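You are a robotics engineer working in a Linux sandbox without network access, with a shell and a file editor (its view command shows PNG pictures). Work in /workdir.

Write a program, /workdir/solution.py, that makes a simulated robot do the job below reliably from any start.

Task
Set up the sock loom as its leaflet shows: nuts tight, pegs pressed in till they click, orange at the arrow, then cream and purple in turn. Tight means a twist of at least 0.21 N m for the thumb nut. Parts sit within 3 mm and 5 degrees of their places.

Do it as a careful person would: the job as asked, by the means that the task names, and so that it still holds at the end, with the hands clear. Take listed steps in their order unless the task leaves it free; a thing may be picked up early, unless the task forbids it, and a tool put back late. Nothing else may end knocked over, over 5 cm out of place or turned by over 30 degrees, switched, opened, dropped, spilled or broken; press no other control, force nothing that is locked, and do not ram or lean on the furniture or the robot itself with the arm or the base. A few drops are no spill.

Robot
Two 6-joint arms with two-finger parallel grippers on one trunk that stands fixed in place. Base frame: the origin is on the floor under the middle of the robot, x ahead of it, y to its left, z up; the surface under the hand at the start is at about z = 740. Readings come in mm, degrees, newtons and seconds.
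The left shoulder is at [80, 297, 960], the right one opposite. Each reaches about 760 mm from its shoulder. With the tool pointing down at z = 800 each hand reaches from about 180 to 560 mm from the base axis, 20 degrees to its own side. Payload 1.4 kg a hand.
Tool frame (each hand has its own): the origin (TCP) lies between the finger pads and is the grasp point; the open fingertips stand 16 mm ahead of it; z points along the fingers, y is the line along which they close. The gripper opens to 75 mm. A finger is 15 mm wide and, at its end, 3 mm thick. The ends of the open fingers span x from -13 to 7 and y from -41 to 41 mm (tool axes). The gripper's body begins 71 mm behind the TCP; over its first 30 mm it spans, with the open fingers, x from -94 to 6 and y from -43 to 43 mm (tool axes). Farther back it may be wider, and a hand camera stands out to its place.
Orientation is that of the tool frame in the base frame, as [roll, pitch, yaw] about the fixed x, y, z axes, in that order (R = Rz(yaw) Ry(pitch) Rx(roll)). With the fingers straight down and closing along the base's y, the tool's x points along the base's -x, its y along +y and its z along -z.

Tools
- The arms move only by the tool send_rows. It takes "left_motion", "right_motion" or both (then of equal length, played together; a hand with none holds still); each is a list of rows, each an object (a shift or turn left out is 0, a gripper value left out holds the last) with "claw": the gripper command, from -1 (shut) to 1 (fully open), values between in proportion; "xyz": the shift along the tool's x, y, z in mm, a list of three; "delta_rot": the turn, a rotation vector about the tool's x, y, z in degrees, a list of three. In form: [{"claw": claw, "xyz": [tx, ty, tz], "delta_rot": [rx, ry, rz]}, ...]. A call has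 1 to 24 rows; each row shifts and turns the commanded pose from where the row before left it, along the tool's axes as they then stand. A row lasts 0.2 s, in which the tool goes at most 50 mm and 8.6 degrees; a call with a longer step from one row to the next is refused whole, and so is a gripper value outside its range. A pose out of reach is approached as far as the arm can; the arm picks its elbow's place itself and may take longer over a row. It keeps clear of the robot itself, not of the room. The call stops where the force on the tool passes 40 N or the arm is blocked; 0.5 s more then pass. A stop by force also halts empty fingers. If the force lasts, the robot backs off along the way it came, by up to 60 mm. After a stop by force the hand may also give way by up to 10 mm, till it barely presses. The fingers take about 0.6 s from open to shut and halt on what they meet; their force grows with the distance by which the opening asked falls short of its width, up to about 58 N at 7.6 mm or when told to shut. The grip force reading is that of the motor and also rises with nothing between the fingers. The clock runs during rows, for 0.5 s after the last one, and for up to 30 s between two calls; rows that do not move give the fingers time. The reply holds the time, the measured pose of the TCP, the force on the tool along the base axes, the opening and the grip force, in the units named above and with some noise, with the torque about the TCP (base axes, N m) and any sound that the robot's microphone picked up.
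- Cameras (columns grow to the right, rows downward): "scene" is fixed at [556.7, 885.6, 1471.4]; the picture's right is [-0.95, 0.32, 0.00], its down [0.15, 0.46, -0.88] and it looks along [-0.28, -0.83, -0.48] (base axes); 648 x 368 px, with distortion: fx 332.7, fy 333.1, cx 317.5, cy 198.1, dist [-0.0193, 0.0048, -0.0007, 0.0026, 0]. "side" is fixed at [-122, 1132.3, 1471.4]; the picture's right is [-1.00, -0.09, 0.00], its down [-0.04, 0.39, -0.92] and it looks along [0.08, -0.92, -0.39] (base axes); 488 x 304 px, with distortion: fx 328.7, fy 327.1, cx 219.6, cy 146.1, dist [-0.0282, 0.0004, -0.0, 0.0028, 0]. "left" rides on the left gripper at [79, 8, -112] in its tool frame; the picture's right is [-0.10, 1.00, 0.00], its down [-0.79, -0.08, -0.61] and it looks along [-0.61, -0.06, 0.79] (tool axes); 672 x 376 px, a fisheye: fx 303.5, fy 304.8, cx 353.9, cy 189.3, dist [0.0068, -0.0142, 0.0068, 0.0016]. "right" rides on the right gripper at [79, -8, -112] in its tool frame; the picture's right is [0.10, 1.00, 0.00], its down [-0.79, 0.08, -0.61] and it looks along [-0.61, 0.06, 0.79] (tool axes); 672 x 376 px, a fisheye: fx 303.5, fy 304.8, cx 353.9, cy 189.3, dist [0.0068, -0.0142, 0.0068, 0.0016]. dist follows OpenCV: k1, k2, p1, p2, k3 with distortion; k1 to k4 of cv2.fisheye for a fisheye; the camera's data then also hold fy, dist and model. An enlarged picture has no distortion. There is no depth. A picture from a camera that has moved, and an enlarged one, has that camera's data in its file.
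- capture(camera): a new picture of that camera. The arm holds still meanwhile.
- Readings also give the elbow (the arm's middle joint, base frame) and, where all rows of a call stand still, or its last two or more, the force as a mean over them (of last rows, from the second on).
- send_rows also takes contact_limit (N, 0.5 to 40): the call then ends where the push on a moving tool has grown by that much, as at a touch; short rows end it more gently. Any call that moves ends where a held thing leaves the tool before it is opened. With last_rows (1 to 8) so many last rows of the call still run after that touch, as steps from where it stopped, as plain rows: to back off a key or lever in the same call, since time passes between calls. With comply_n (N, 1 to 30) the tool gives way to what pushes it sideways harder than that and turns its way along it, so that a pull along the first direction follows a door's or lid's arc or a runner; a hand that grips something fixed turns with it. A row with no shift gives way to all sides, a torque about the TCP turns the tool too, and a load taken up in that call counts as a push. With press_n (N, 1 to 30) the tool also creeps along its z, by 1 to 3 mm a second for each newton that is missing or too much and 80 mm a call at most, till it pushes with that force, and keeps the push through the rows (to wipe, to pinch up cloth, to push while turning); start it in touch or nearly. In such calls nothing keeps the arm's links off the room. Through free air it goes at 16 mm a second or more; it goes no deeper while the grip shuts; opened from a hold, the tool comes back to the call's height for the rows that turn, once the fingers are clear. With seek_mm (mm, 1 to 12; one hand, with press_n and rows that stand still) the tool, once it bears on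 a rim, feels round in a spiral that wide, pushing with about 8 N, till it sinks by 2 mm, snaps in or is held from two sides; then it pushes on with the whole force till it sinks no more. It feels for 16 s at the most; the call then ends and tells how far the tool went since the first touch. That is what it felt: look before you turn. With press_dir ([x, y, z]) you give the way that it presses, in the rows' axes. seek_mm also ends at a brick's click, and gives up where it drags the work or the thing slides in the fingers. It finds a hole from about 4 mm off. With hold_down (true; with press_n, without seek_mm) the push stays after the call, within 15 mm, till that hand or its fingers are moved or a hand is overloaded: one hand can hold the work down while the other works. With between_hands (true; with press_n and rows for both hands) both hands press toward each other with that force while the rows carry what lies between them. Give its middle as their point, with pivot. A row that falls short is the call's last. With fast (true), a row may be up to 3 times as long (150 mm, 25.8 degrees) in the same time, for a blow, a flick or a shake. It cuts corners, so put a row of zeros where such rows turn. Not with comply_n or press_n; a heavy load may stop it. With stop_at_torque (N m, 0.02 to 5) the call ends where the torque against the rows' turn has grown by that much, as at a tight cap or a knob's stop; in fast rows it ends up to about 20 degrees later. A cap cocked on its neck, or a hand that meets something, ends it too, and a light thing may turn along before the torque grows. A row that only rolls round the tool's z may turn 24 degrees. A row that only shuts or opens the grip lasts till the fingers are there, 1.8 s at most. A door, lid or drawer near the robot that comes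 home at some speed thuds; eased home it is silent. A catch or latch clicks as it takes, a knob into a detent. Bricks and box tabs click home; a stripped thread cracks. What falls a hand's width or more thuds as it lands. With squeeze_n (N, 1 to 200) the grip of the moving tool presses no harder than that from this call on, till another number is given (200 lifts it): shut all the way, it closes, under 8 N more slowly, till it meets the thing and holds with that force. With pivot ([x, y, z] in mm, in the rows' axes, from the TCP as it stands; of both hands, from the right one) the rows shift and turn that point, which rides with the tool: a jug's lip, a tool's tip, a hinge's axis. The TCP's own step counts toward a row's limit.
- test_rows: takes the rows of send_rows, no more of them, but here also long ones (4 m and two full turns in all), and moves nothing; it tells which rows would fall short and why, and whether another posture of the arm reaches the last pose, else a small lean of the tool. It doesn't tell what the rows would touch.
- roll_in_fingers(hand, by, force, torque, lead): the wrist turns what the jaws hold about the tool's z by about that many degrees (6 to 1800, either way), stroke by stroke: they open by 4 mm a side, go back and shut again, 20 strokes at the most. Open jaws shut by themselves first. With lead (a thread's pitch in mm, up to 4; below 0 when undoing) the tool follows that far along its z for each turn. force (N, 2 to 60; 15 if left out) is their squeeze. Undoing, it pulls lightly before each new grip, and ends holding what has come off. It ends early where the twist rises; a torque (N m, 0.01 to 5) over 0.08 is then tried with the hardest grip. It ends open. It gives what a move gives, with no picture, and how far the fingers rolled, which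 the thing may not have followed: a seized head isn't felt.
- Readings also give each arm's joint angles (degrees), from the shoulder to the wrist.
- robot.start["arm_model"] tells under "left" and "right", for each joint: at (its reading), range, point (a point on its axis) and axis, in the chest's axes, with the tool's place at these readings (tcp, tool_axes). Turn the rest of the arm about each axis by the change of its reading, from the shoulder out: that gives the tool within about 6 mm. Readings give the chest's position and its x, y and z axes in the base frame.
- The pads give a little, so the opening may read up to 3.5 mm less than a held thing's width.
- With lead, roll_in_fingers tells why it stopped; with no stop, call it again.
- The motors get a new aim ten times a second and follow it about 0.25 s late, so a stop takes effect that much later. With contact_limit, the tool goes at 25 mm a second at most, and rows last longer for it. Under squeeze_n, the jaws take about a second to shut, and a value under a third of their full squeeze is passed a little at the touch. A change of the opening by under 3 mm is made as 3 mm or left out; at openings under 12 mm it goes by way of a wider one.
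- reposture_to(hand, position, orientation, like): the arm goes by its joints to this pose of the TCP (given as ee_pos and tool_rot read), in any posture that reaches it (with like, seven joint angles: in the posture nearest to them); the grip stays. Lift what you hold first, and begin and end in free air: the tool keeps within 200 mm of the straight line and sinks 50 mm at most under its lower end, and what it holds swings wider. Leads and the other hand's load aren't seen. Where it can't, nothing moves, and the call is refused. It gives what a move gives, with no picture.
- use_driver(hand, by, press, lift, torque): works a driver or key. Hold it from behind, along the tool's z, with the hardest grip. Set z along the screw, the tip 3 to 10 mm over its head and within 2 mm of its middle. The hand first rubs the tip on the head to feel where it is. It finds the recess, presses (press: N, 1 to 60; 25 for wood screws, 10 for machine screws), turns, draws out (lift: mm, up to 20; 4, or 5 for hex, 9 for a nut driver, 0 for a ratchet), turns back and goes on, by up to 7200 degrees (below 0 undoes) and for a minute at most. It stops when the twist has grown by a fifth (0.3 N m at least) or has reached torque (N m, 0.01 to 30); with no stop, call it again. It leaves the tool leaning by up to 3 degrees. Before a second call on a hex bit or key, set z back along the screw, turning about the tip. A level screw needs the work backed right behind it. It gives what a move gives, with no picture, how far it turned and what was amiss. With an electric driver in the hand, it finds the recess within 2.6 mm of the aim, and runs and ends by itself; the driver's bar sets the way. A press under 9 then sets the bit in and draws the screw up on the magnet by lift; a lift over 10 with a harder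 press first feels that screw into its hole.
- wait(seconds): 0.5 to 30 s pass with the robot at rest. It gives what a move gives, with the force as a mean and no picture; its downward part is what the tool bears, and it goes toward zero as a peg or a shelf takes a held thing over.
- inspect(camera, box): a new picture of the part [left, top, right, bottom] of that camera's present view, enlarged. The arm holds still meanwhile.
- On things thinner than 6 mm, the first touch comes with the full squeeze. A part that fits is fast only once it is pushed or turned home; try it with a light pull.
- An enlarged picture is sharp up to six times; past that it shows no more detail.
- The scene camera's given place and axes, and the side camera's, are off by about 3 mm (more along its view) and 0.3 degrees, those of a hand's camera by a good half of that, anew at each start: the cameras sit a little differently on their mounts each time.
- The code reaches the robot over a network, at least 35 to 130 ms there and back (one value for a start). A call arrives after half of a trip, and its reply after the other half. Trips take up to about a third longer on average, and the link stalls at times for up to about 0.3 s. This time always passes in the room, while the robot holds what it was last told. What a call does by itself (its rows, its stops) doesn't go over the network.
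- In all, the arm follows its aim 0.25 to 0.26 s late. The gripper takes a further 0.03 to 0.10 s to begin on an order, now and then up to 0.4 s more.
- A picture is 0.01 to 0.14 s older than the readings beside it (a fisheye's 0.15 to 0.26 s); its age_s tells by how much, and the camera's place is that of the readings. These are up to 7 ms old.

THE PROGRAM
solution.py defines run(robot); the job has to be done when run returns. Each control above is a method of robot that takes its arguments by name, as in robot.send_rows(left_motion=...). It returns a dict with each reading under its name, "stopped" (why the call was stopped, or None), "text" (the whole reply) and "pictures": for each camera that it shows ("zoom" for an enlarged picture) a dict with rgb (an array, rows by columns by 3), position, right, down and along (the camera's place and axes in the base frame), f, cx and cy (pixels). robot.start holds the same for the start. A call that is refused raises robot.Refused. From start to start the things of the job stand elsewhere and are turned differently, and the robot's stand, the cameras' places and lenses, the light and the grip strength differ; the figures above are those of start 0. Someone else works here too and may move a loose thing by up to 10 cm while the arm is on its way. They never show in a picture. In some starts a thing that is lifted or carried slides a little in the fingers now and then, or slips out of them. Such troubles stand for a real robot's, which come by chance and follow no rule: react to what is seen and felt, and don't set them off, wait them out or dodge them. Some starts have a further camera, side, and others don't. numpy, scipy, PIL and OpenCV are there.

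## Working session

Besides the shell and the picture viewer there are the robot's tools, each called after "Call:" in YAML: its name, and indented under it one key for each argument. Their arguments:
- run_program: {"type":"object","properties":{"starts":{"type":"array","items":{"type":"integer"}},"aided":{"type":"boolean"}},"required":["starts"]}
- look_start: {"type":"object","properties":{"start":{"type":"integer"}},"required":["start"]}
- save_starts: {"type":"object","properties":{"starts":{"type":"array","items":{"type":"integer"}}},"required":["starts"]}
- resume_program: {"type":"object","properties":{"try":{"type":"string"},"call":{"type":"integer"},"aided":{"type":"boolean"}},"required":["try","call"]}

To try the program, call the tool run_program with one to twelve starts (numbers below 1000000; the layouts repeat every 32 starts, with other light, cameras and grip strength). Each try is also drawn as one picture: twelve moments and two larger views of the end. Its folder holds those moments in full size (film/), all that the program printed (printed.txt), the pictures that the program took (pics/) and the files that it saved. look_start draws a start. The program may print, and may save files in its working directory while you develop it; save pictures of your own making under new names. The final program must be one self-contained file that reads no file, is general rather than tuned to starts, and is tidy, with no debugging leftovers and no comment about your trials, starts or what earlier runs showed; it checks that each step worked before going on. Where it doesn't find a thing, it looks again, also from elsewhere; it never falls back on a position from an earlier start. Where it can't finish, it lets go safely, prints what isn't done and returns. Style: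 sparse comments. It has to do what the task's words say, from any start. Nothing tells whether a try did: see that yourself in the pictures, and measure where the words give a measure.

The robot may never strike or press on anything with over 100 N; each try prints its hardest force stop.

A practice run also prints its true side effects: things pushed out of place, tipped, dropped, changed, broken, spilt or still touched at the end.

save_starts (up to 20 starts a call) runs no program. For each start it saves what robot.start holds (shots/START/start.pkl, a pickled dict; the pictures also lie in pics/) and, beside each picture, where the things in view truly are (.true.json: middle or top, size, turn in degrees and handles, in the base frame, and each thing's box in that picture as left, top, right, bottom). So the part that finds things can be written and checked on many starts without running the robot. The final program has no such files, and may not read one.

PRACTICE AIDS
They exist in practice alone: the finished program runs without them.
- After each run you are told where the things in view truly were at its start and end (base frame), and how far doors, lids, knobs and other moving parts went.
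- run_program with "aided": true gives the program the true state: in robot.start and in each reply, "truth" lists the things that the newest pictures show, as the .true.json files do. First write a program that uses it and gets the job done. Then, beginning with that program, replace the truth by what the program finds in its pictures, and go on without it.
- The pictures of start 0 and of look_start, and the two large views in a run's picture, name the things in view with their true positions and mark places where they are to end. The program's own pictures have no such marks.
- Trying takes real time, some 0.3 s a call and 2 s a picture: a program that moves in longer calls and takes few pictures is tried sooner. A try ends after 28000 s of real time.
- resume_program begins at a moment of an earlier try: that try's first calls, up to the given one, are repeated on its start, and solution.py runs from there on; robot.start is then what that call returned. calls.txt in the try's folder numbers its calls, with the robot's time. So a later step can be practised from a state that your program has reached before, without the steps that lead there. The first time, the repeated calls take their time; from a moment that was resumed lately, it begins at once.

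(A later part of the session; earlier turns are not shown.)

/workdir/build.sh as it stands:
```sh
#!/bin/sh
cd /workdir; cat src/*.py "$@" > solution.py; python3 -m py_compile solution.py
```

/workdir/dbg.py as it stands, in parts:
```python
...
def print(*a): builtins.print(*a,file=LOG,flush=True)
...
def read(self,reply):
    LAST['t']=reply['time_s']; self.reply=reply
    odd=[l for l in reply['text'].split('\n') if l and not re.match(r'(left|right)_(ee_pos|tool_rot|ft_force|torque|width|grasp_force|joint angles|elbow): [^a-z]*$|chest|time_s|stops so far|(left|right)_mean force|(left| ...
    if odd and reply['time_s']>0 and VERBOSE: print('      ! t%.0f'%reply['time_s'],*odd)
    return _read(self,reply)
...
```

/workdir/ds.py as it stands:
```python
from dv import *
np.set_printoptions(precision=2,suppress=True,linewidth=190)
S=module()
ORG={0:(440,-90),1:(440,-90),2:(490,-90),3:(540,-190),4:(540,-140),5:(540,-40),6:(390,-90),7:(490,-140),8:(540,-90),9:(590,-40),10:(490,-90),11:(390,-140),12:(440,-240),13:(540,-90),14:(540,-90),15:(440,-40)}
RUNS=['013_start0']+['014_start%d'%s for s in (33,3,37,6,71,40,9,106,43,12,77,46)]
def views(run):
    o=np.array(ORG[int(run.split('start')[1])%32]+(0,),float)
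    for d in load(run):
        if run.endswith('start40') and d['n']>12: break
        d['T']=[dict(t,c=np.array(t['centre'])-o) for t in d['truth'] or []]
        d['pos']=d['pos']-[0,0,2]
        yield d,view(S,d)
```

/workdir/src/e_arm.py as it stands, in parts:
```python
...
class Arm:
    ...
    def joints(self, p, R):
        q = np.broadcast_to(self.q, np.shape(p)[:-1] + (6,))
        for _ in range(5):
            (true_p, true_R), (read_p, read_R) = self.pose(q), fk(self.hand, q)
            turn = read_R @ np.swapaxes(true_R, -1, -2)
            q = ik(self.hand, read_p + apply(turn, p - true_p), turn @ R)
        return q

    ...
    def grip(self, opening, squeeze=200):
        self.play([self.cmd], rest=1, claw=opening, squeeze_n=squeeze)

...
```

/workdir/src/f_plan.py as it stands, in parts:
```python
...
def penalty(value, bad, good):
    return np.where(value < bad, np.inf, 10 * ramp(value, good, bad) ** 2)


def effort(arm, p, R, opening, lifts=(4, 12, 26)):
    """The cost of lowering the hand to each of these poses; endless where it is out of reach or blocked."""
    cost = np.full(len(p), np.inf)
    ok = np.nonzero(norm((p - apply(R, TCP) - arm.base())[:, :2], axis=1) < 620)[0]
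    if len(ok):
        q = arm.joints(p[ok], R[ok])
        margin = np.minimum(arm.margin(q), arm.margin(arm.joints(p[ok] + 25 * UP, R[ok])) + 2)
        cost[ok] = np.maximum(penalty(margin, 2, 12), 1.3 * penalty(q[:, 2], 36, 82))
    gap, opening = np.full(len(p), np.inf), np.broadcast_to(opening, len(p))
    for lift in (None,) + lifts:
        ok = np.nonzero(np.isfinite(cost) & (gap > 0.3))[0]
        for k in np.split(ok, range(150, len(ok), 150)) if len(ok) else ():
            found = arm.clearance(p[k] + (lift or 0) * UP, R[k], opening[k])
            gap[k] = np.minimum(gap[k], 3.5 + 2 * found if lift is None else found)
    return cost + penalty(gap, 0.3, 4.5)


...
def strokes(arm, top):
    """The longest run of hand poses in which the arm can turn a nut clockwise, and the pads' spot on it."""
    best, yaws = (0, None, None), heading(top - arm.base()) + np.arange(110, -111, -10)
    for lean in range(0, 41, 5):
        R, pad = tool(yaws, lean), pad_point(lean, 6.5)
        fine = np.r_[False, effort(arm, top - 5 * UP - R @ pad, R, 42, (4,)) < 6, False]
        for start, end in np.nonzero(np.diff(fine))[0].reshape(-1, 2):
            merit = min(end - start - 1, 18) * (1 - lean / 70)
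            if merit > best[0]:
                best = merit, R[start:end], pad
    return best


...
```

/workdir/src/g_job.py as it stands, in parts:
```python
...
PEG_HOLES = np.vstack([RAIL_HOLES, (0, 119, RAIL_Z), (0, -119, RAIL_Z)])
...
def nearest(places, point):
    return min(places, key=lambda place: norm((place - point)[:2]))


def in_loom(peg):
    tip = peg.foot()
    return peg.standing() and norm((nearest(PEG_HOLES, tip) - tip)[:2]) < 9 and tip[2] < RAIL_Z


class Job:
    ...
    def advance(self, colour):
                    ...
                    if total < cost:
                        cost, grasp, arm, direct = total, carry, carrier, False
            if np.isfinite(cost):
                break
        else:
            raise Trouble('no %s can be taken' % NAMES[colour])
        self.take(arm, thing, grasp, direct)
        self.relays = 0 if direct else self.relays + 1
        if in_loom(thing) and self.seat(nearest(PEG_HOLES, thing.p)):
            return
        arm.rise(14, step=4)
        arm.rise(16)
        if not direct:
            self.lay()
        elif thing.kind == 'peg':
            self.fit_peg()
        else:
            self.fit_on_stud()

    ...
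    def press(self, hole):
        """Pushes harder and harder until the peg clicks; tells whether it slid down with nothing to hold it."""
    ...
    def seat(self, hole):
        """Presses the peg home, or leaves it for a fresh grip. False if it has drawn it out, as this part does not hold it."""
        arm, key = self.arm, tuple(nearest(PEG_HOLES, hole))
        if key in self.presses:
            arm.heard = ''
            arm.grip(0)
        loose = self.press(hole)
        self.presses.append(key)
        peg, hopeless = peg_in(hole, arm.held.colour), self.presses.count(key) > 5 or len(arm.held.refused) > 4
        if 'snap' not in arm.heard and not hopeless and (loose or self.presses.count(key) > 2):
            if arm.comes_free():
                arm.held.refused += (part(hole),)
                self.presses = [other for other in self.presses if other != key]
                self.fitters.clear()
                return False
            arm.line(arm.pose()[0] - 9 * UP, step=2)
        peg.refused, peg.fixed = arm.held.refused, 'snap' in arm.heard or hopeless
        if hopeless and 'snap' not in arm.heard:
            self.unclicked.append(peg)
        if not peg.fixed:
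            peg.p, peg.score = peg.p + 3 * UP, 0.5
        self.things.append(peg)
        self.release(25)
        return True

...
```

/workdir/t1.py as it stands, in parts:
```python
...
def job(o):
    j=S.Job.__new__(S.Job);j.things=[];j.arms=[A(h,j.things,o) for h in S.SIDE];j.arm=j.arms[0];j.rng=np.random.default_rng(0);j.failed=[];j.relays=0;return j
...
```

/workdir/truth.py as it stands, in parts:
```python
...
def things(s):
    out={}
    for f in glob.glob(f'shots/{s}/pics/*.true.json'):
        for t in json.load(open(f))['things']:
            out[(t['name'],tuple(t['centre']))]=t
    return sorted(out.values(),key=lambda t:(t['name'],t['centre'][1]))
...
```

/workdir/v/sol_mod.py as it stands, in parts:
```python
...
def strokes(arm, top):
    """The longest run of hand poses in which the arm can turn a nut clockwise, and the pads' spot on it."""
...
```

```bash
cd /workdir && python3 - <<'E'
import re
p='src/g_job.py'; s=open(p).read()
s=s.replace("""        if key in self.presses:
            arm.heard = ''
            arm.grip(0)
        loose = self.press(hole)""","""        loose = self.press(hole)""")
s=s.replace("""        if in_loom(thing) and self.seat(nearest(PEG_HOLES, thing.p)):
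            return
""","""        if in_loom(thing):
            arm.heard = ''
            arm.grip(0)
            if self.seat(nearest(PEG_HOLES, thing.p)):
                return
""")
open(p,'w').write(s)
p='src/f_plan.py'; s=open(p).read()
s=s.replace("def effort(arm, p, R, opening, lifts=(4, 12, 26)):","def effort(arm, p, R, opening, lifts=(4, 12, 26), stretch=1.3):")
s=s.replace("1.3 * penalty(q[:, 2], 36, 82))","stretch * penalty(q[:, 2], 36, 82))")
s=s.replace("R, 42, (4,)) < 6","R, 42, (4,), 0.7) < 6")
open(p,'w').write(s)
E
cat t4.py; ./build.sh dbg.py dbg2.py; timeout 500 python3 t4.py 2>&1 | tail -40
```

```text
from t1 import *
for o in ((440,-90),(590,-40),(590,-240),(440,-240),(390,-40),(540,-190)):
    j=job(o); C=[]
    for k,h in enumerate(S.PEG_HOLES):
        j.things[:]=[S.peg_in(x,'cream') for i,x in enumerate(S.PEG_HOLES) if i!=k]
        c=np.array([S.insertions(a,[h],S.PEG_PAD,S.PEG_LEANS)[0][0] for a in j.arms]); a,l=np.unravel_index(c.argmin(),c.shape)
        C.append('%s%.0f:%.0f'%('LR'[a],S.PEG_LEANS[l],c.min()))
    j.things[:]=[]
    print(o,*C,'| strokes',[max(round(S.strokes(a,s+S.UP)[0]) for a in j.arms) for s in S.STUDS])
(440, -90) R15:0 R10:0 R10:0 R10:0 R10:0 R10:0 R10:0 R25:1 R20:1 R15:1 R15:0 R15:0 R10:0 R10:0 L15:0 R10:0 | strokes [18, 18]
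(590, -40) L30:4 L35:5 R35:5 R30:4 R30:3 R30:3 R25:2 L45:8 L45:9 R50:10 R45:8 R40:7 R40:6 R40:6 L35:5 R30:3 | strokes [7, 9]
(590, -240) R25:2 R25:1 R20:1 R20:1 R20:1 R20:1 R20:1 R35:5 R35:5 R35:4 R35:4 R35:4 R35:4 R35:4 R30:4 R25:2 | strokes [5, 8]
(440, -240) R10:0 R10:0 R10:0 R10:0 R10:0 R10:0 R10:0 R10:0 R10:0 R10:0 R10:0 R10:0 R10:0 R10:0 R10:0 R10:0 | strokes [18, 18]
(390, -40) R15:0 L10:0 L10:0 L15:0 R10:0 R10:0 R10:0 L10:0 L15:0 R15:0 R10:0 R10:0 R10:0 R10:0 L10:0 R10:0 | strokes [18, 18]
(540, -190) R20:1 R15:1 R15:0 R15:0 R15:0 R15:0 R10:0 R30:3 R30:3 R25:2 R25:2 R25:2 R25:2 R25:2 R25:2 R20:1 | strokes [7, 17]
```

```bash
cd /workdir && cat src/c_view.py src/d_find.py; cat dv.py
```

```text
# ---------------------------------------------------------------- pictures

MAT_HUE = np.array([-0.1, 0.05])
CONTRAST = np.array([[0.33, 1.5, 0.6], [0.33, 0, -1.2], [0.33, -1.5, 0.6]], np.float32)


def sample(image, uv):
    flat = np.asarray(uv, np.float32).reshape(-1, 2)
    padded = np.pad(flat, ((0, -len(flat) % 512 + 512), (0, 0))).reshape(-1, 512, 2)
    out = cv2.remap(image, padded, None, cv2.INTER_LINEAR, borderMode=cv2.BORDER_REPLICATE)
    return out.reshape((-1,) + image.shape[2:])[:len(flat)].reshape(np.shape(uv)[:-1] + image.shape[2:])


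def ramp(value, zero, one):
    return np.clip((value - zero) / (one - zero), 0, 1)


class View:
    def __init__(self, picture, mount, opening):
        self.rgb = cv2.GaussianBlur(picture['rgb'].astype(np.float32), (0, 0), 0.8)
        self.f, self.centre = picture['f'], np.array([picture['cx'], picture['cy']])
        self.pos, self.axes = mount
        free = np.zeros(self.rgb.shape[:2], np.uint8)
        free[3:-3, 3:-3] = 1
        pieces = [(finger(z) + [0, opening / 2, 0]) * [1, s, 1] for z in ((16, 0, -12), (-12, -33, -60)) for s in (1, -1)]
        for piece in pieces + [block(-97, 8, -62, 62, -60, -100)]:
            cv2.fillConvexPoly(free, cv2.convexHull(self.project(piece).astype(np.int32)), 0)
        self.free = cv2.erode(free, np.ones((int(self.f / 45) | 1,) * 2, np.uint8)).astype(np.float32)

    def balance(self, tint):
        """Takes the camera's colour cast from the mat, if enough of it shows, and returns it."""
        logs = np.log(self.rgb + 8)
        hue = logs[..., ::2] - logs[..., 1:2] - MAT_HUE
        P = np.stack(grid(range(-195, 135, 8), range(-400, 400, 8), [MAT_Z]), -1)
        seen = sample(hue, self.project(P[self.sees(P) & (floor_at(P) == MAT_Z)]))
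        seen = seen[(np.abs(seen).max(1, initial=0) < 0.2) & (seen[:, 0] - seen[:, 1] < 0.17)]
        tint = np.median(seen, 0) if len(seen) > 100 else tint
        red, blue = np.moveaxis((hue - tint + MAT_HUE).astype(np.float32), -1, 0)
        warm = red - blue
        self.like = {
            'purple': ramp(red + blue, 0.1, 0.45) * ramp(blue, 0, 0.12), 'orange': ramp(red, 0.4, 0.6) * ramp(blue, -0.3, -0.5),
            'cream': ramp(warm, -0.08, 0.03) * ramp(warm, 0.5, 0.35) * ramp(red + blue, 0.1, 0),
            'brass': np.maximum(ramp(blue, -0.5, -0.8) * ramp(red, 0.55, 0.4), ramp(self.rgb[..., :2].min(2), 225, 245)),
            'brown': ramp(red, 0.02, 0.12) * ramp(red + blue, -0.1, -0.03) * ramp(blue, 0.15, 0.03) * ramp(red, 0.7, 0.55)}
        return tint

    def scale(self, P):
        return self.f / max((P - self.pos) @ self.axes[:, 2], 30.0)

    def project(self, P):
        X = (P - self.pos) @ self.axes
        return X[..., :2] / np.maximum(X[..., 2:], 1.0) * self.f + self.centre

    def sees(self, P):
        return sample(self.free, self.project(P)) > 0.99

    def on_plane(self, uv, z):
        d = (np.asarray(uv, float) - self.centre) / self.f
        ray = np.concatenate([d, np.ones(d.shape[:-1] + (1,))], -1) @ self.axes.T
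        return self.pos + ray * ((z - self.pos[2]) / np.minimum(ray[..., 2:], -1e-3))


def pixel_jacobian(f, pos, axes, P, pivot):
    """Pixels of P, and how they move as P shifts and turns about pivot."""
    X = (P - pos) @ axes
    depth = np.maximum(X[:, 2], 30.0)
    uv = X[:, :2] / depth[:, None]
    D = np.zeros((len(P), 2, 3))
    D[:, 0, 0] = D[:, 1, 1] = 1
    D[:, :, 2] = -uv
    D = D * (f / depth)[:, None, None] @ axes.T
    return uv * f, np.concatenate([D, np.cross((P - pivot)[:, None], D)], 2)


def dark_spots(view):
    red = view.rgb[..., 0]
    size = int(np.clip(15 * view.f / max(view.pos[2] - RAIL_Z, 90), 15, 121)) | 1
    ground = cv2.morphologyEx(red, cv2.MORPH_CLOSE, np.ones((size, size), np.uint8))
    t = np.radians(np.arange(0, 360, 15))
    spots = []
    for level in (0.62, 0.75):
        for contour in cv2.findContours((red < level * ground).astype(np.uint8), cv2.RETR_LIST, cv2.CHAIN_APPROX_NONE)[0]:
            area = cv2.contourArea(contour)
            if not 15 < area < size * size or len(contour) < 8:
                continue
            (x, y), (a, b), turn = cv2.fitEllipse(contour)
            known = any(np.hypot(x - s[0], y - s[1]) < a / 2 for s in spots)
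            if known or abs(area / (np.pi * a * b / 4 + 1e-9) - 1) > 0.08 or a < 0.33 * b:
                continue
            pad = 3 + 0.08 * a
            ring = np.c_[(a / 2 + pad) * np.cos(t), (b / 2 + pad) * np.sin(t)] @ rot('z', turn)[:2, :2].T + [x, y]
            rim = sample(view.rgb, ring)
            inside = ring.min() > 0 and np.all(ring.max(0) < np.array(red.shape[::-1]) - 1)
            if inside and np.all(rim[:, 0] > 0.93 * rim[:, 2]) and rim[:, 0].min() > 0.55 * np.median(rim[:, 0]):
                spots.append((x, y, b))
    return np.array(spots).reshape(-1, 3)


def hole_misfit(view, seen, holes):
    """How the holes' pixels move with the camera, and how far off they are, both in units of their noise."""
    uv, J = pixel_jacobian(view.f, view.pos, view.axes, holes, view.pos)
    return -J.reshape(-1, 6) / 0.3, (seen - view.centre - uv).ravel() / 0.3


def edge_misfit(view, cov, reach):
    """The same for the top edges of the bright wood and the dark mat, where they are foreseen well enough."""
    P, out = EDGES[:, :3], EDGES[:, 3:]
    sight = unit(view.pos - P)
    useful = view.sees(P) & (sight[:, 2] > 0.45) & ((P[:, 2] > MAT_Z) | ((sight * out).sum(1) < -0.05))
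    P, out = P[useful], out[useful]
    uv, J = pixel_jacobian(view.f, view.pos, view.axes, P, view.pos)
    normals = unit(apply(J[..., :3], np.cross(UP, out)))[:, ::-1] * [1, -1]
    scale = (normals * apply(J[..., :3], out)).sum(1)
    J = -np.einsum('ij,ijk->ik', normals, J) / scale[:, None]
    t = np.arange(-reach - 0.4, reach + 0.41, 0.1)
    light = sample(view.rgb[..., 0], view.project(P[:, None] + t[:, None] * out[:, None])) + 14
    drop = (light[:, :-8] - light[:, 8:]) / light.max(1, keepdims=True) * np.where(P[:, 2:] > MAT_Z, 1, -1)
    k = drop.argmax(1)
    good = (drop.max(1) > 0.05 * np.abs(scale).clip(1, 3)) & (k > 0) & (k < drop.shape[1] - 1) & ((J @ cov * J).sum(1) < 2.5 ** 2)
    noise = np.hypot(0.5, 0.8 / scale)
    return (J / noise[:, None])[good], (t[k + 4] / noise)[good]


def match_holes(view, cov, spots):
    """Pairs dark spots with the kit's holes, growing each guess as far as one camera pose explains it."""
    info = np.linalg.inv(cov)

    def predict(d, P):
        pos = view.pos + d[:3]
        uv, J = pixel_jacobian(view.f, pos, expm(d[3:]) @ view.axes, P, pos)
        return uv + view.centre, -J

    def fit(pairs, d, steps):
        seen, holes = np.array(pairs).T
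        for _ in range(steps):
            uv, J = predict(d, HOLES[holes])
            J, r = J.reshape(-1, 6) / 0.3, (spots[seen, :2] - uv).ravel() / 0.3
            post = np.linalg.inv(info + J.T @ J)
            step = post @ (J.T @ r - info @ d)
            step /= max(1.0, norm(step[3:]) / 0.2)
            d = d + step
        return d, post, np.sum((r - J @ step) ** 2) + d @ info @ d

    def distances(d, post):
        uv, J = predict(d, HOLES)
        S = J @ post @ J.transpose(0, 2, 1)
        S = S + np.eye(2) * (0.6 + 0.05 * np.sqrt(S[:, 0, 0] + S[:, 1, 1]))[:, None, None] ** 2
        r = spots[:, None, :2] - uv
        m = np.einsum('ijk,jkl,ijl->ij', r, np.linalg.inv(S), r)
        m[:, (HOLES - view.pos - d[:3]) @ view.axes[:, 2] < 40] = np.inf
        return m, np.log(np.linalg.det(S))

    first = distances(np.zeros(6), cov)[0]
    guesses = []
    for i in np.argsort(1e3 * (first.min(1) > 16) - spots[:, 2])[::max(1, len(spots) // 5)]:
        for j in np.nonzero(first[i] < 16)[0]:
            if any((i, j) in pairs for _, pairs in guesses):
                continue
            pairs, d = [(i, j)], np.zeros(6)
            while True:
                d, post, misfit = fit(pairs, d, 3 if len(pairs) < 3 else 1)
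                m, spread = distances(d, post)
                m[[a for a, _ in pairs]] = m[:, [b for _, b in pairs]] = np.inf
                if misfit > 60 + 8 * len(pairs) or m.min() > 14:
                    break
                pairs.append(np.unravel_index(np.where(m <= 14, m + spread, np.inf).argmin(), m.shape))
            d, post, misfit = fit(pairs, d, 3)
            guesses.append((9 * len(pairs) - misfit / 2 + np.linalg.slogdet(post @ info)[1] / 2, pairs))
    guesses.sort(key=lambda g: -g[0])
    if not guesses or any(score > guesses[0][0] - 5 and not set(pairs) & set(guesses[0][1]) for score, pairs in guesses[1:]):
        return 0.0, []
    return guesses[0]


# ---------------------------------------------------------------- finding things

PEG_COLOURS = ('orange', 'purple', 'cream')
LEAST = {'orange': 0.42, 'purple': 0.42, 'cream': 0.6, 'brass': 0.55, 'brown': 0.5}


def outline(view, pieces, step):
    """Points along the silhouette of convex pieces, and their outward normals in the picture."""
    hulls = []
    for P in pieces:
        uv = view.project(P)
        order = cv2.convexHull(uv.astype(np.float32), returnPoints=False)[:, 0]
        side = np.roll(uv[order], -1, 0) - uv[order]
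        length = norm(side, axis=1) + 1e-9
        hulls.append((P[order], uv[order], side[:, ::-1] * [1, -1] / length[:, None], length))
    points, normals = [], []
    for P, _, out, length in hulls:
        ends = np.cumsum(length)
        along = np.arange(step / 2, min(ends[-1], 4000), step)
        k = np.searchsorted(ends, along)
        Q = P[k] + (np.roll(P, -1, 0) - P)[k] * (1 - (ends[k] - along) / length[k])[:, None]
        beside = view.project(Q) + 1.5 * out[k]
        bare = np.all([(beside @ n.T - (uv * n).sum(1)).max(1) > 0 for _, uv, n, _ in hulls], 0)
        points.append(Q[bare])
        normals.append(out[k][bare])
    return np.vstack(points), np.vstack(normals)


def find_edges(view, P, normals, reach, colour):
    """Along each normal: the offset of the likeliest edge of something of this colour, its strength and its sidedness."""
    t = np.arange(-int(reach) - 3, int(reach) + 4)
    uv = view.project(P)[:, None] + normals[:, None] * t[:, None]
    S, like = sample(view.rgb, uv) + 14, sample(view.like[colour], uv)
    slope = norm((S[:, 2:] - S[:, :-2]) / S.mean(1, keepdims=True) @ CONTRAST, axis=2)
    before, here, after = slope[:, 1:-3], slope[:, 2:-2], slope[:, 3:-1]
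    inside, outside = like[:, :-6], like[:, 6:]
    merit = here / (here + 0.1) * (here >= before) * (here > after) * (0.3 + inside) * (1.3 - 0.8 * outside)
    pick = np.arange(len(P)), (merit * np.exp(-0.5 * (t[3:-3] / reach) ** 2)).argmax(1)
    bulge = np.maximum(2 * here[pick] - before[pick] - after[pick], 1e-6)
    offset = t[3:-3][pick[1]] + np.clip(0.5 * (after[pick] - before[pick]) / bulge, -0.5, 0.5)
    return offset, ramp(here[pick], 0.015, 0.08) * (merit[pick] > 0), (inside - outside)[pick]


def trace(view, thing, shifts, turns, reaches):
    """Moves the thing's silhouette onto the picture's edges; the score is the share of it that finds them."""
    scale = view.scale(thing.middle())
    spread = np.zeros((6, 6))
    spread[:3, :3], spread[3:, 3:] = shifts, np.radians(turns)
    found, x = thing.moved(thing.p, thing.R), np.zeros(6)
    found.score = 0.0
    for reach in reaches:
        P, normals = outline(view, [place(found.p, found.R, s) for s in SHAPES[thing.kind]], max(1.5, 1.2 * scale))
        seen = view.sees(P)
        found.seen = seen.mean() if len(P) else 0.0
        if found.seen < 0.4:
            return found
        P, normals, reach = P[seen], normals[seen], max(2.0, reach * scale)
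        offset, strength, _ = find_edges(view, P, normals, reach, thing.colour)
        J = np.einsum('ij,ijk->ik', normals, pixel_jacobian(view.f, view.pos, view.axes, P, found.p)[1]) @ spread
        step, noise = np.zeros(6), max(0.7, 0.3 * scale)
        for width in (reach, reach / 2, reach / 3, reach / 4):
            weight = strength / (1 + ((offset - J @ step) / max(width, noise)) ** 2) ** 2 / (1.5 * noise) ** 2
            step = np.linalg.solve(J.T * weight @ J + np.eye(6), J.T * weight @ offset - x)
        x = x + step
        found.p, found.R = thing.p + (spread @ x)[:3], expm((spread @ x)[3:]) @ thing.R
    found.score = np.mean(strength * np.exp(-0.5 * ((offset - J @ step) / noise) ** 2))
    return found


def fit(view, thing, shift_sd, turn_sd, reaches=(5, 3, 2, 1.2, 0.8)):
    found = trace(view, thing, np.diag(shift_sd), np.diag(turn_sd), reaches)
    core = found.beads()[:, :3]
    core = core[view.sees(core)]
    found.score *= ramp(sample(view.like[thing.colour], view.project(core)).mean(), 0.15, 0.6) if len(core) else 0.0
    return found


def peg_frame(towards_ball):
    z = unit(towards_ball)
    x = unit(np.cross([0.36, 0.48, 0.8], z))
    return np.array([x, np.cross(z, x), z]).T


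def on_floor(view, uv, height):
    for z in (RAIL_Z, RACK_Z, PLATE_Z, MAT_Z, TABLE_Z):
        P = view.on_plane(uv, z + height)
        if floor_at(P) >= z:
            break
    return P


def bars(view, colours):
    """Middles, directions and colours of peg-sized bars in the picture, as seen from above."""
    corners = view.on_plane(np.argwhere(view.free[::24, ::24])[:, ::-1] * 24, MAT_Z + 7)[:, :2]
    low = np.clip(np.maximum(corners.min(0), view.pos[:2] - 300), (-260, -500), (100, 400))
    high = np.maximum(np.minimum(np.minimum(corners.max(0), view.pos[:2] + 300), (185, 470)), low + 60)
    X, Y = np.meshgrid(np.arange(low[0], high[0]), np.arange(low[1], high[1]))
    P = np.stack([X, Y, np.full(X.shape, MAT_Z + 7)], -1)
    uv = view.project(P)
    over_table = on_table(view.on_plane(uv, TABLE_Z + 7), -4)
    valid = (view.sees(P) & over_table & (unit(view.pos - P)[..., 2] > 0.6)).astype(np.float32)
    image = np.log(sample(view.rgb, uv) + 14) @ CONTRAST
    gx, gy = (cv2.Sobel(image, -1, a, 1 - a, scale=0.25) for a in (1, 0))
    xx, xy, yy = (gx * gx).sum(2), (gx * gy).sum(2), (gy * gy).sum(2)
    likes = [sample(view.like[c], uv) * valid for c in colours]
    U, V = np.meshgrid(np.arange(-32, 33), np.arange(-32, 33))
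    angles, best, which = np.radians(np.arange(0, 180, 9)), np.zeros(X.shape, np.float32), np.zeros(X.shape + (2,), int)
    for turn, a in enumerate(angles):
        c, s = float(np.cos(a)), float(np.sin(a))
        along, across = U * c + V * s, V * c - U * s

        def mean(values, mask):
            return cv2.filter2D(values, -1, mask.astype(np.float32) / mask.sum(), borderType=cv2.BORDER_CONSTANT)

        def edges(i, j):
            slope = np.sqrt(np.abs(xx * i * i + 2 * xy * i * j + yy * j * j)) - 0.5 * np.sqrt(np.abs(xx * j * j - 2 * xy * i * j + yy * i * i))
            return cv2.dilate(slope.clip(0) / (slope.clip(0) + 0.06) * valid, np.ones((3, 3), np.uint8))

        flank, end = edges(-s, c), edges(c, s)
        flanks = np.minimum(*[mean(flank, (np.abs(along) < 20) & (np.abs(across - d) < 0.8)) for d in (6, -6)])
        ends = np.minimum(*[mean(end, (np.abs(along - d) < 1.5) & (np.abs(across) < 3)) for d in (26, -26)])
        for colour, like in enumerate(likes):
            score = (flanks + 0.5 * ends) * mean(like, (np.abs(along) < 24) & (np.abs(across) < 3.5))
            which[score > best] = turn, colour
            best = np.maximum(best, score)
    peaks = np.argwhere((best > 0.4) & (best == cv2.dilate(best, np.ones((11, 11), np.uint8))))
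    for i, j in sorted(peaks, key=lambda peak: -best[tuple(peak)])[:22]:
        a, colour = which[i, j]
        yield P[i, j], np.array([np.cos(angles[a]), np.sin(angles[a]), 0]), colours[colour]


def lying_peg(view, middle, way, colour):
    head, collar = on_floor(view, view.project(middle + 19 * way), HEAD), on_floor(view, view.project(middle - 15 * way), 7.5)
    return fit(view, Thing('peg', colour, head, peg_frame(head - collar)), (4, 4, 0.4), (1.5, 1.5, 10))


def tilted(view, level):
    """The thing as found lying level, unless it fits clearly better when propped up on something."""
    if not 0.7 * LEAST[level.colour] < level.score < 0.85:
        return level
    free = fit(view, level, (5, 5, 4), (14, 14, 8), (5, 3, 2, 1.2, 0.8))
    ray = (view.pos - free.middle()) / (view.pos - free.middle())[2]
    spheres = free.beads()
    free.p = free.p - ray * (box_gap(spheres[:, :3], GROUND) - spheres[:, 3] + 0.4).min()
    free = fit(view, free, (2, 2, 0.5), (6, 6, 4), (2, 1.2, 0.8))
    return free if free.score > level.score + 0.08 and norm(logm(free.R @ level.R.T)[:2]) < 0.6 else level


def peg_in(hole, colour, score=1.0):
    return Thing('peg', colour, hole - PEG_COLLAR * UP, np.eye(3), score)


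def standing_peg(view, hole):
    core = view.project(peg_in(hole, None).beads()[:7, :3])
    colour = next((c for c in PEG_COLOURS[:2] if sample(view.like[c], core).mean() > 0.5), 'cream')
    return peg_in(hole, colour, max(0.01, fit(view, peg_in(hole, colour), (0.8, 0.8, 1), (1, 1, 1), (2.5, 1.5, 1, 0.8)).score))


def blobs(view, colour, width, z):
    size = int(width * view.f / max(view.pos[2] - z, 100)) | 1
    mask = cv2.morphologyEx(((view.like[colour] > 0.5) * view.free).astype(np.uint8), cv2.MORPH_OPEN, np.ones((size, size), np.uint8))
    for contour in cv2.findContours(mask, cv2.RETR_EXTERNAL, cv2.CHAIN_APPROX_NONE)[0]:
        (x, y), (a, b), turn = cv2.minAreaRect(view.on_plane(contour[:, 0], z)[:, :2].astype(np.float32))
        if on_table(np.array([x, y]), 0):
            yield np.array([x, y, z]), max(a, b), min(a, b), turn + 90 * (b > a)


def lying_nut(view, middle):
    return fit(view, Thing('nut', 'brass', on_floor(view, view.project(middle), 10) + 5 * UP, np.eye(3)), (5, 5, 0.4), (1, 1, 1))


def lying_bridge(view, middle, turn):
    guess = Thing('bridge', 'brown', on_floor(view, view.project(middle), 6) + rot('z', turn) @ [-20, 0, 6], rot('z', turn))
    found = tilted(view, fit(view, guess, (6, 6, 0.4), (1, 1, 8), (9, 6, 4, 2, 1.2, 0.8)))
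    ways = [found, found.moved(found.at(40, 0, 0), found.R @ rot('z', 180))]
    return min(ways, key=lambda t: hole_shade(view, t.p, t.R, 3.8) + hole_shade(view, t.at(HOLE_SPAN, 0, 0), t.R, 4.2))


def lying_thing(view, kind, colour, middle, way):
    if kind == 'bridge':
        return lying_bridge(view, middle, heading(way))
    if kind == 'nut':
        return tilted(view, lying_nut(view, middle))
    return max((tilted(view, lying_peg(view, middle, s * way, colour)) for s in (1, -1)), key=lambda t: t.score)


def hole_shade(view, p, R, radius):
    """Brightness within a would-be hole against that round it."""
    inner, outer = (sample(view.rgb, view.project(place(p, R, lathe((0, r))))).mean() + 5 for r in (0.55 * radius, radius + 2.5))
    return inner / outer


def overlap(a, b):
    A, B = a.beads(), b.beads()
    return (A[:, None, 3] + B[:, 3] - norm(A[:, None, :3] - B[:, :3], axis=2)).max()


def alike(a, b):
    return a.colour == b.colour and norm(a.p - b.p) < 8


def lying_things(view, known):
    guesses = [(t.kind, t.colour, t.middle(), t.R[:, 2 if t.kind == 'peg' else 0]) for t in known]
    guesses += [('peg', colour, middle, way) for middle, way, colour in bars(view, PEG_COLOURS)]
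    for middle, length, width, _ in blobs(view, 'brass', 4, MAT_Z + 8):
        if 14 < width and length < 75:
            guesses.append(('nut', 'brass', middle, UP))
    for middle, length, width, turn in blobs(view, 'brown', 12, MAT_Z + 8):
        if 25 < width < 75 and 60 < length < 125:
            guesses.append(('bridge', 'brown', middle, rot('z', turn)[:, 0]))
    kept = []
    for thing in sorted((lying_thing(view, *guess) for guess in guesses), key=lambda t: -t.score * (1 + t.seen)):
        if any(t.colour == thing.colour and norm(t.middle() - thing.middle()) < 7 for t in known):
            credible = thing.score > LEAST[thing.colour] - 0.1 and thing.seen > 0.6
        else:
            credible = thing.score > LEAST[thing.colour] and thing.seen > 0.9
        if credible and on_table(thing.middle(), 3) and all(overlap(thing, other) < 5 for other in kept):
            kept.append(thing)
    return kept
import sys,pickle,glob,cv2,numpy as np
from mont import mont
import importlib.util
def module():
    src=''.join(open(f).read() for f in sorted(glob.glob('/workdir/src/*.py')))
    open('/workdir/v/sol_mod.py','w').write(src); sys.path.insert(0,'/workdir/v'); import sol_mod; return sol_mod
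def load(run):
    V=[];f=open(f'/workdir/runs/{run}/views.pkl','rb')
    while True:
        try: V.append(pickle.load(f))
        except EOFError: break
    F=sorted(glob.glob(f'/workdir/runs/{run}/pics/*zoom*.png'),key=lambda s:int(s.split('/')[-1].split('_')[0]))
    for d,n in zip(V,F): d['file']=n
    try:
        f=open(f'/workdir/runs/{run}/extra.pkl','rb')
        while True:
            n,T=pickle.load(f); V[n].setdefault('extra',[]).extend(T)
    except (EOFError,FileNotFoundError): pass
    try:
        f=open(f'/workdir/runs/{run}/after.pkl','rb')
        while True:
            n,T=pickle.load(f); V[n]['things']=T
    except (EOFError,FileNotFoundError): pass
    for d in V:
        if d.get('held'):
            k,c,p,R,s=d['held'];P,Q=d['tool'];d['things']=d['things']+[(k,c,P+Q@p,Q@R,s)]
    return V
def view(S,d):
    d=dict(d);d['rgb']=cv2.imread(d['file'])[...,::-1]
    v=S.View(d,d.get('mount') or S.camera_mount(d['hand']),d['opening']);v.pos,v.axes=d['pos'],d['axes'];v.raw=d['rgb'][...,::-1].copy();return v
def draw(S,v,im,things,col=(0,255,0)):
    for k,c,p,R,s in things:
        for part in S.SHAPES[k]:
            uv=v.project(S.place(p,R,part))
            if np.abs(uv).max()<3000: cv2.polylines(im,[cv2.convexHull((uv*8).astype(np.int32))],True,col,1,cv2.LINE_AA,3)
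if __name__=='__main__':
    S=module();V=load(sys.argv[1]);ims=[]
    for i in sys.argv[4:]:
        d=V[int(i.rstrip('te'))];v=view(S,d);im=v.raw
        if i.endswith('t'): draw(S,v,im,d['things']+d.get('extra',[]))
        if i.endswith('e'): draw(S,v,im,d.get('extra',[]))
        if d.get('mask'): im[v.free<.5]//=2
        im=im[::-1,::-1].copy();cv2.putText(im,'%s %s'%(i,d['tag']),(10,30),0,1,(0,0,255),2);ims.append(im)
    mont(ims,'/workdir/v/a.png',int(sys.argv[2]),float(sys.argv[3]))
```

```bash
cd /workdir && cat > t5.py <<'E'
from t1 import *
for o in ((590,-40),(590,-240),(540,-190),(540,-90),(590,-140)):
    j=job(o); j.things[:]=[]
    for s in S.STUDS:
        a=max(j.arms,key=lambda a:S.strokes(a,s+S.UP)[0]); m,R,pad=S.strokes(a,s+S.UP)
        q=a.joints(s-4*S.UP-R@pad,R)
        print(o,s[1],a.hand,round(m,1),len(R),'lean',np.degrees(np.arccos(-R[0,2,2])).round(),'q2',q[:,2].round().astype(int))
E
python3 t5.py; free -m; nproc
```

```text
(590, -40) 173.0 left 6.9 13 lean 30.0 q2 [43 53 60 65 68 70 71 70 68 65 60 53 43]
(590, -40) -173.0 right 9.0 15 lean 25.0 q2 [41 50 56 61 65 67 69 69 69 67 65 61 56 50 41]
(590, -240) 173.0 right 5.0 11 lean 35.0 q2 [46 56 63 67 69 70 69 67 63 56 46]
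(590, -240) -173.0 right 8.0 15 lean 30.0 q2 [42 53 61 67 72 75 76 77 76 75 72 67 61 53 42]
(540, -190) 173.0 right 6.9 13 lean 30.0 q2 [42 52 59 64 68 70 70 70 68 64 59 52 42]
(540, -190) -173.0 right 16.7 23 lean 5.0 q2 [66 64 62 60 58 56 54 53 51 50 50 49 50 50 51 53 54 56 58 60 62 64 66]
(540, -90) 173.0 left 10.0 15 lean 20.0 q2 [44 50 54 58 60 62 63 64 63 62 60 58 54 50 44]
(540, -90) -173.0 right 16.7 23 lean 5.0 q2 [68 66 64 62 60 58 56 54 53 52 51 51 51 52 53 54 56 58 60 62 64 66 68]
(590, -140) 173.0 left 4.3 11 lean 40.0 q2 [45 57 64 69 72 73 72 69 64 57 45]
(590, -140) -173.0 right 10.0 15 lean 20.0 q2 [41 47 52 56 58 60 61 62 61 60 58 56 52 47 41]
               total        used        free      shared  buff/cache   available
Mem:            3984         370        3563          13         282        3614
Swap:              0           0           0
2
```

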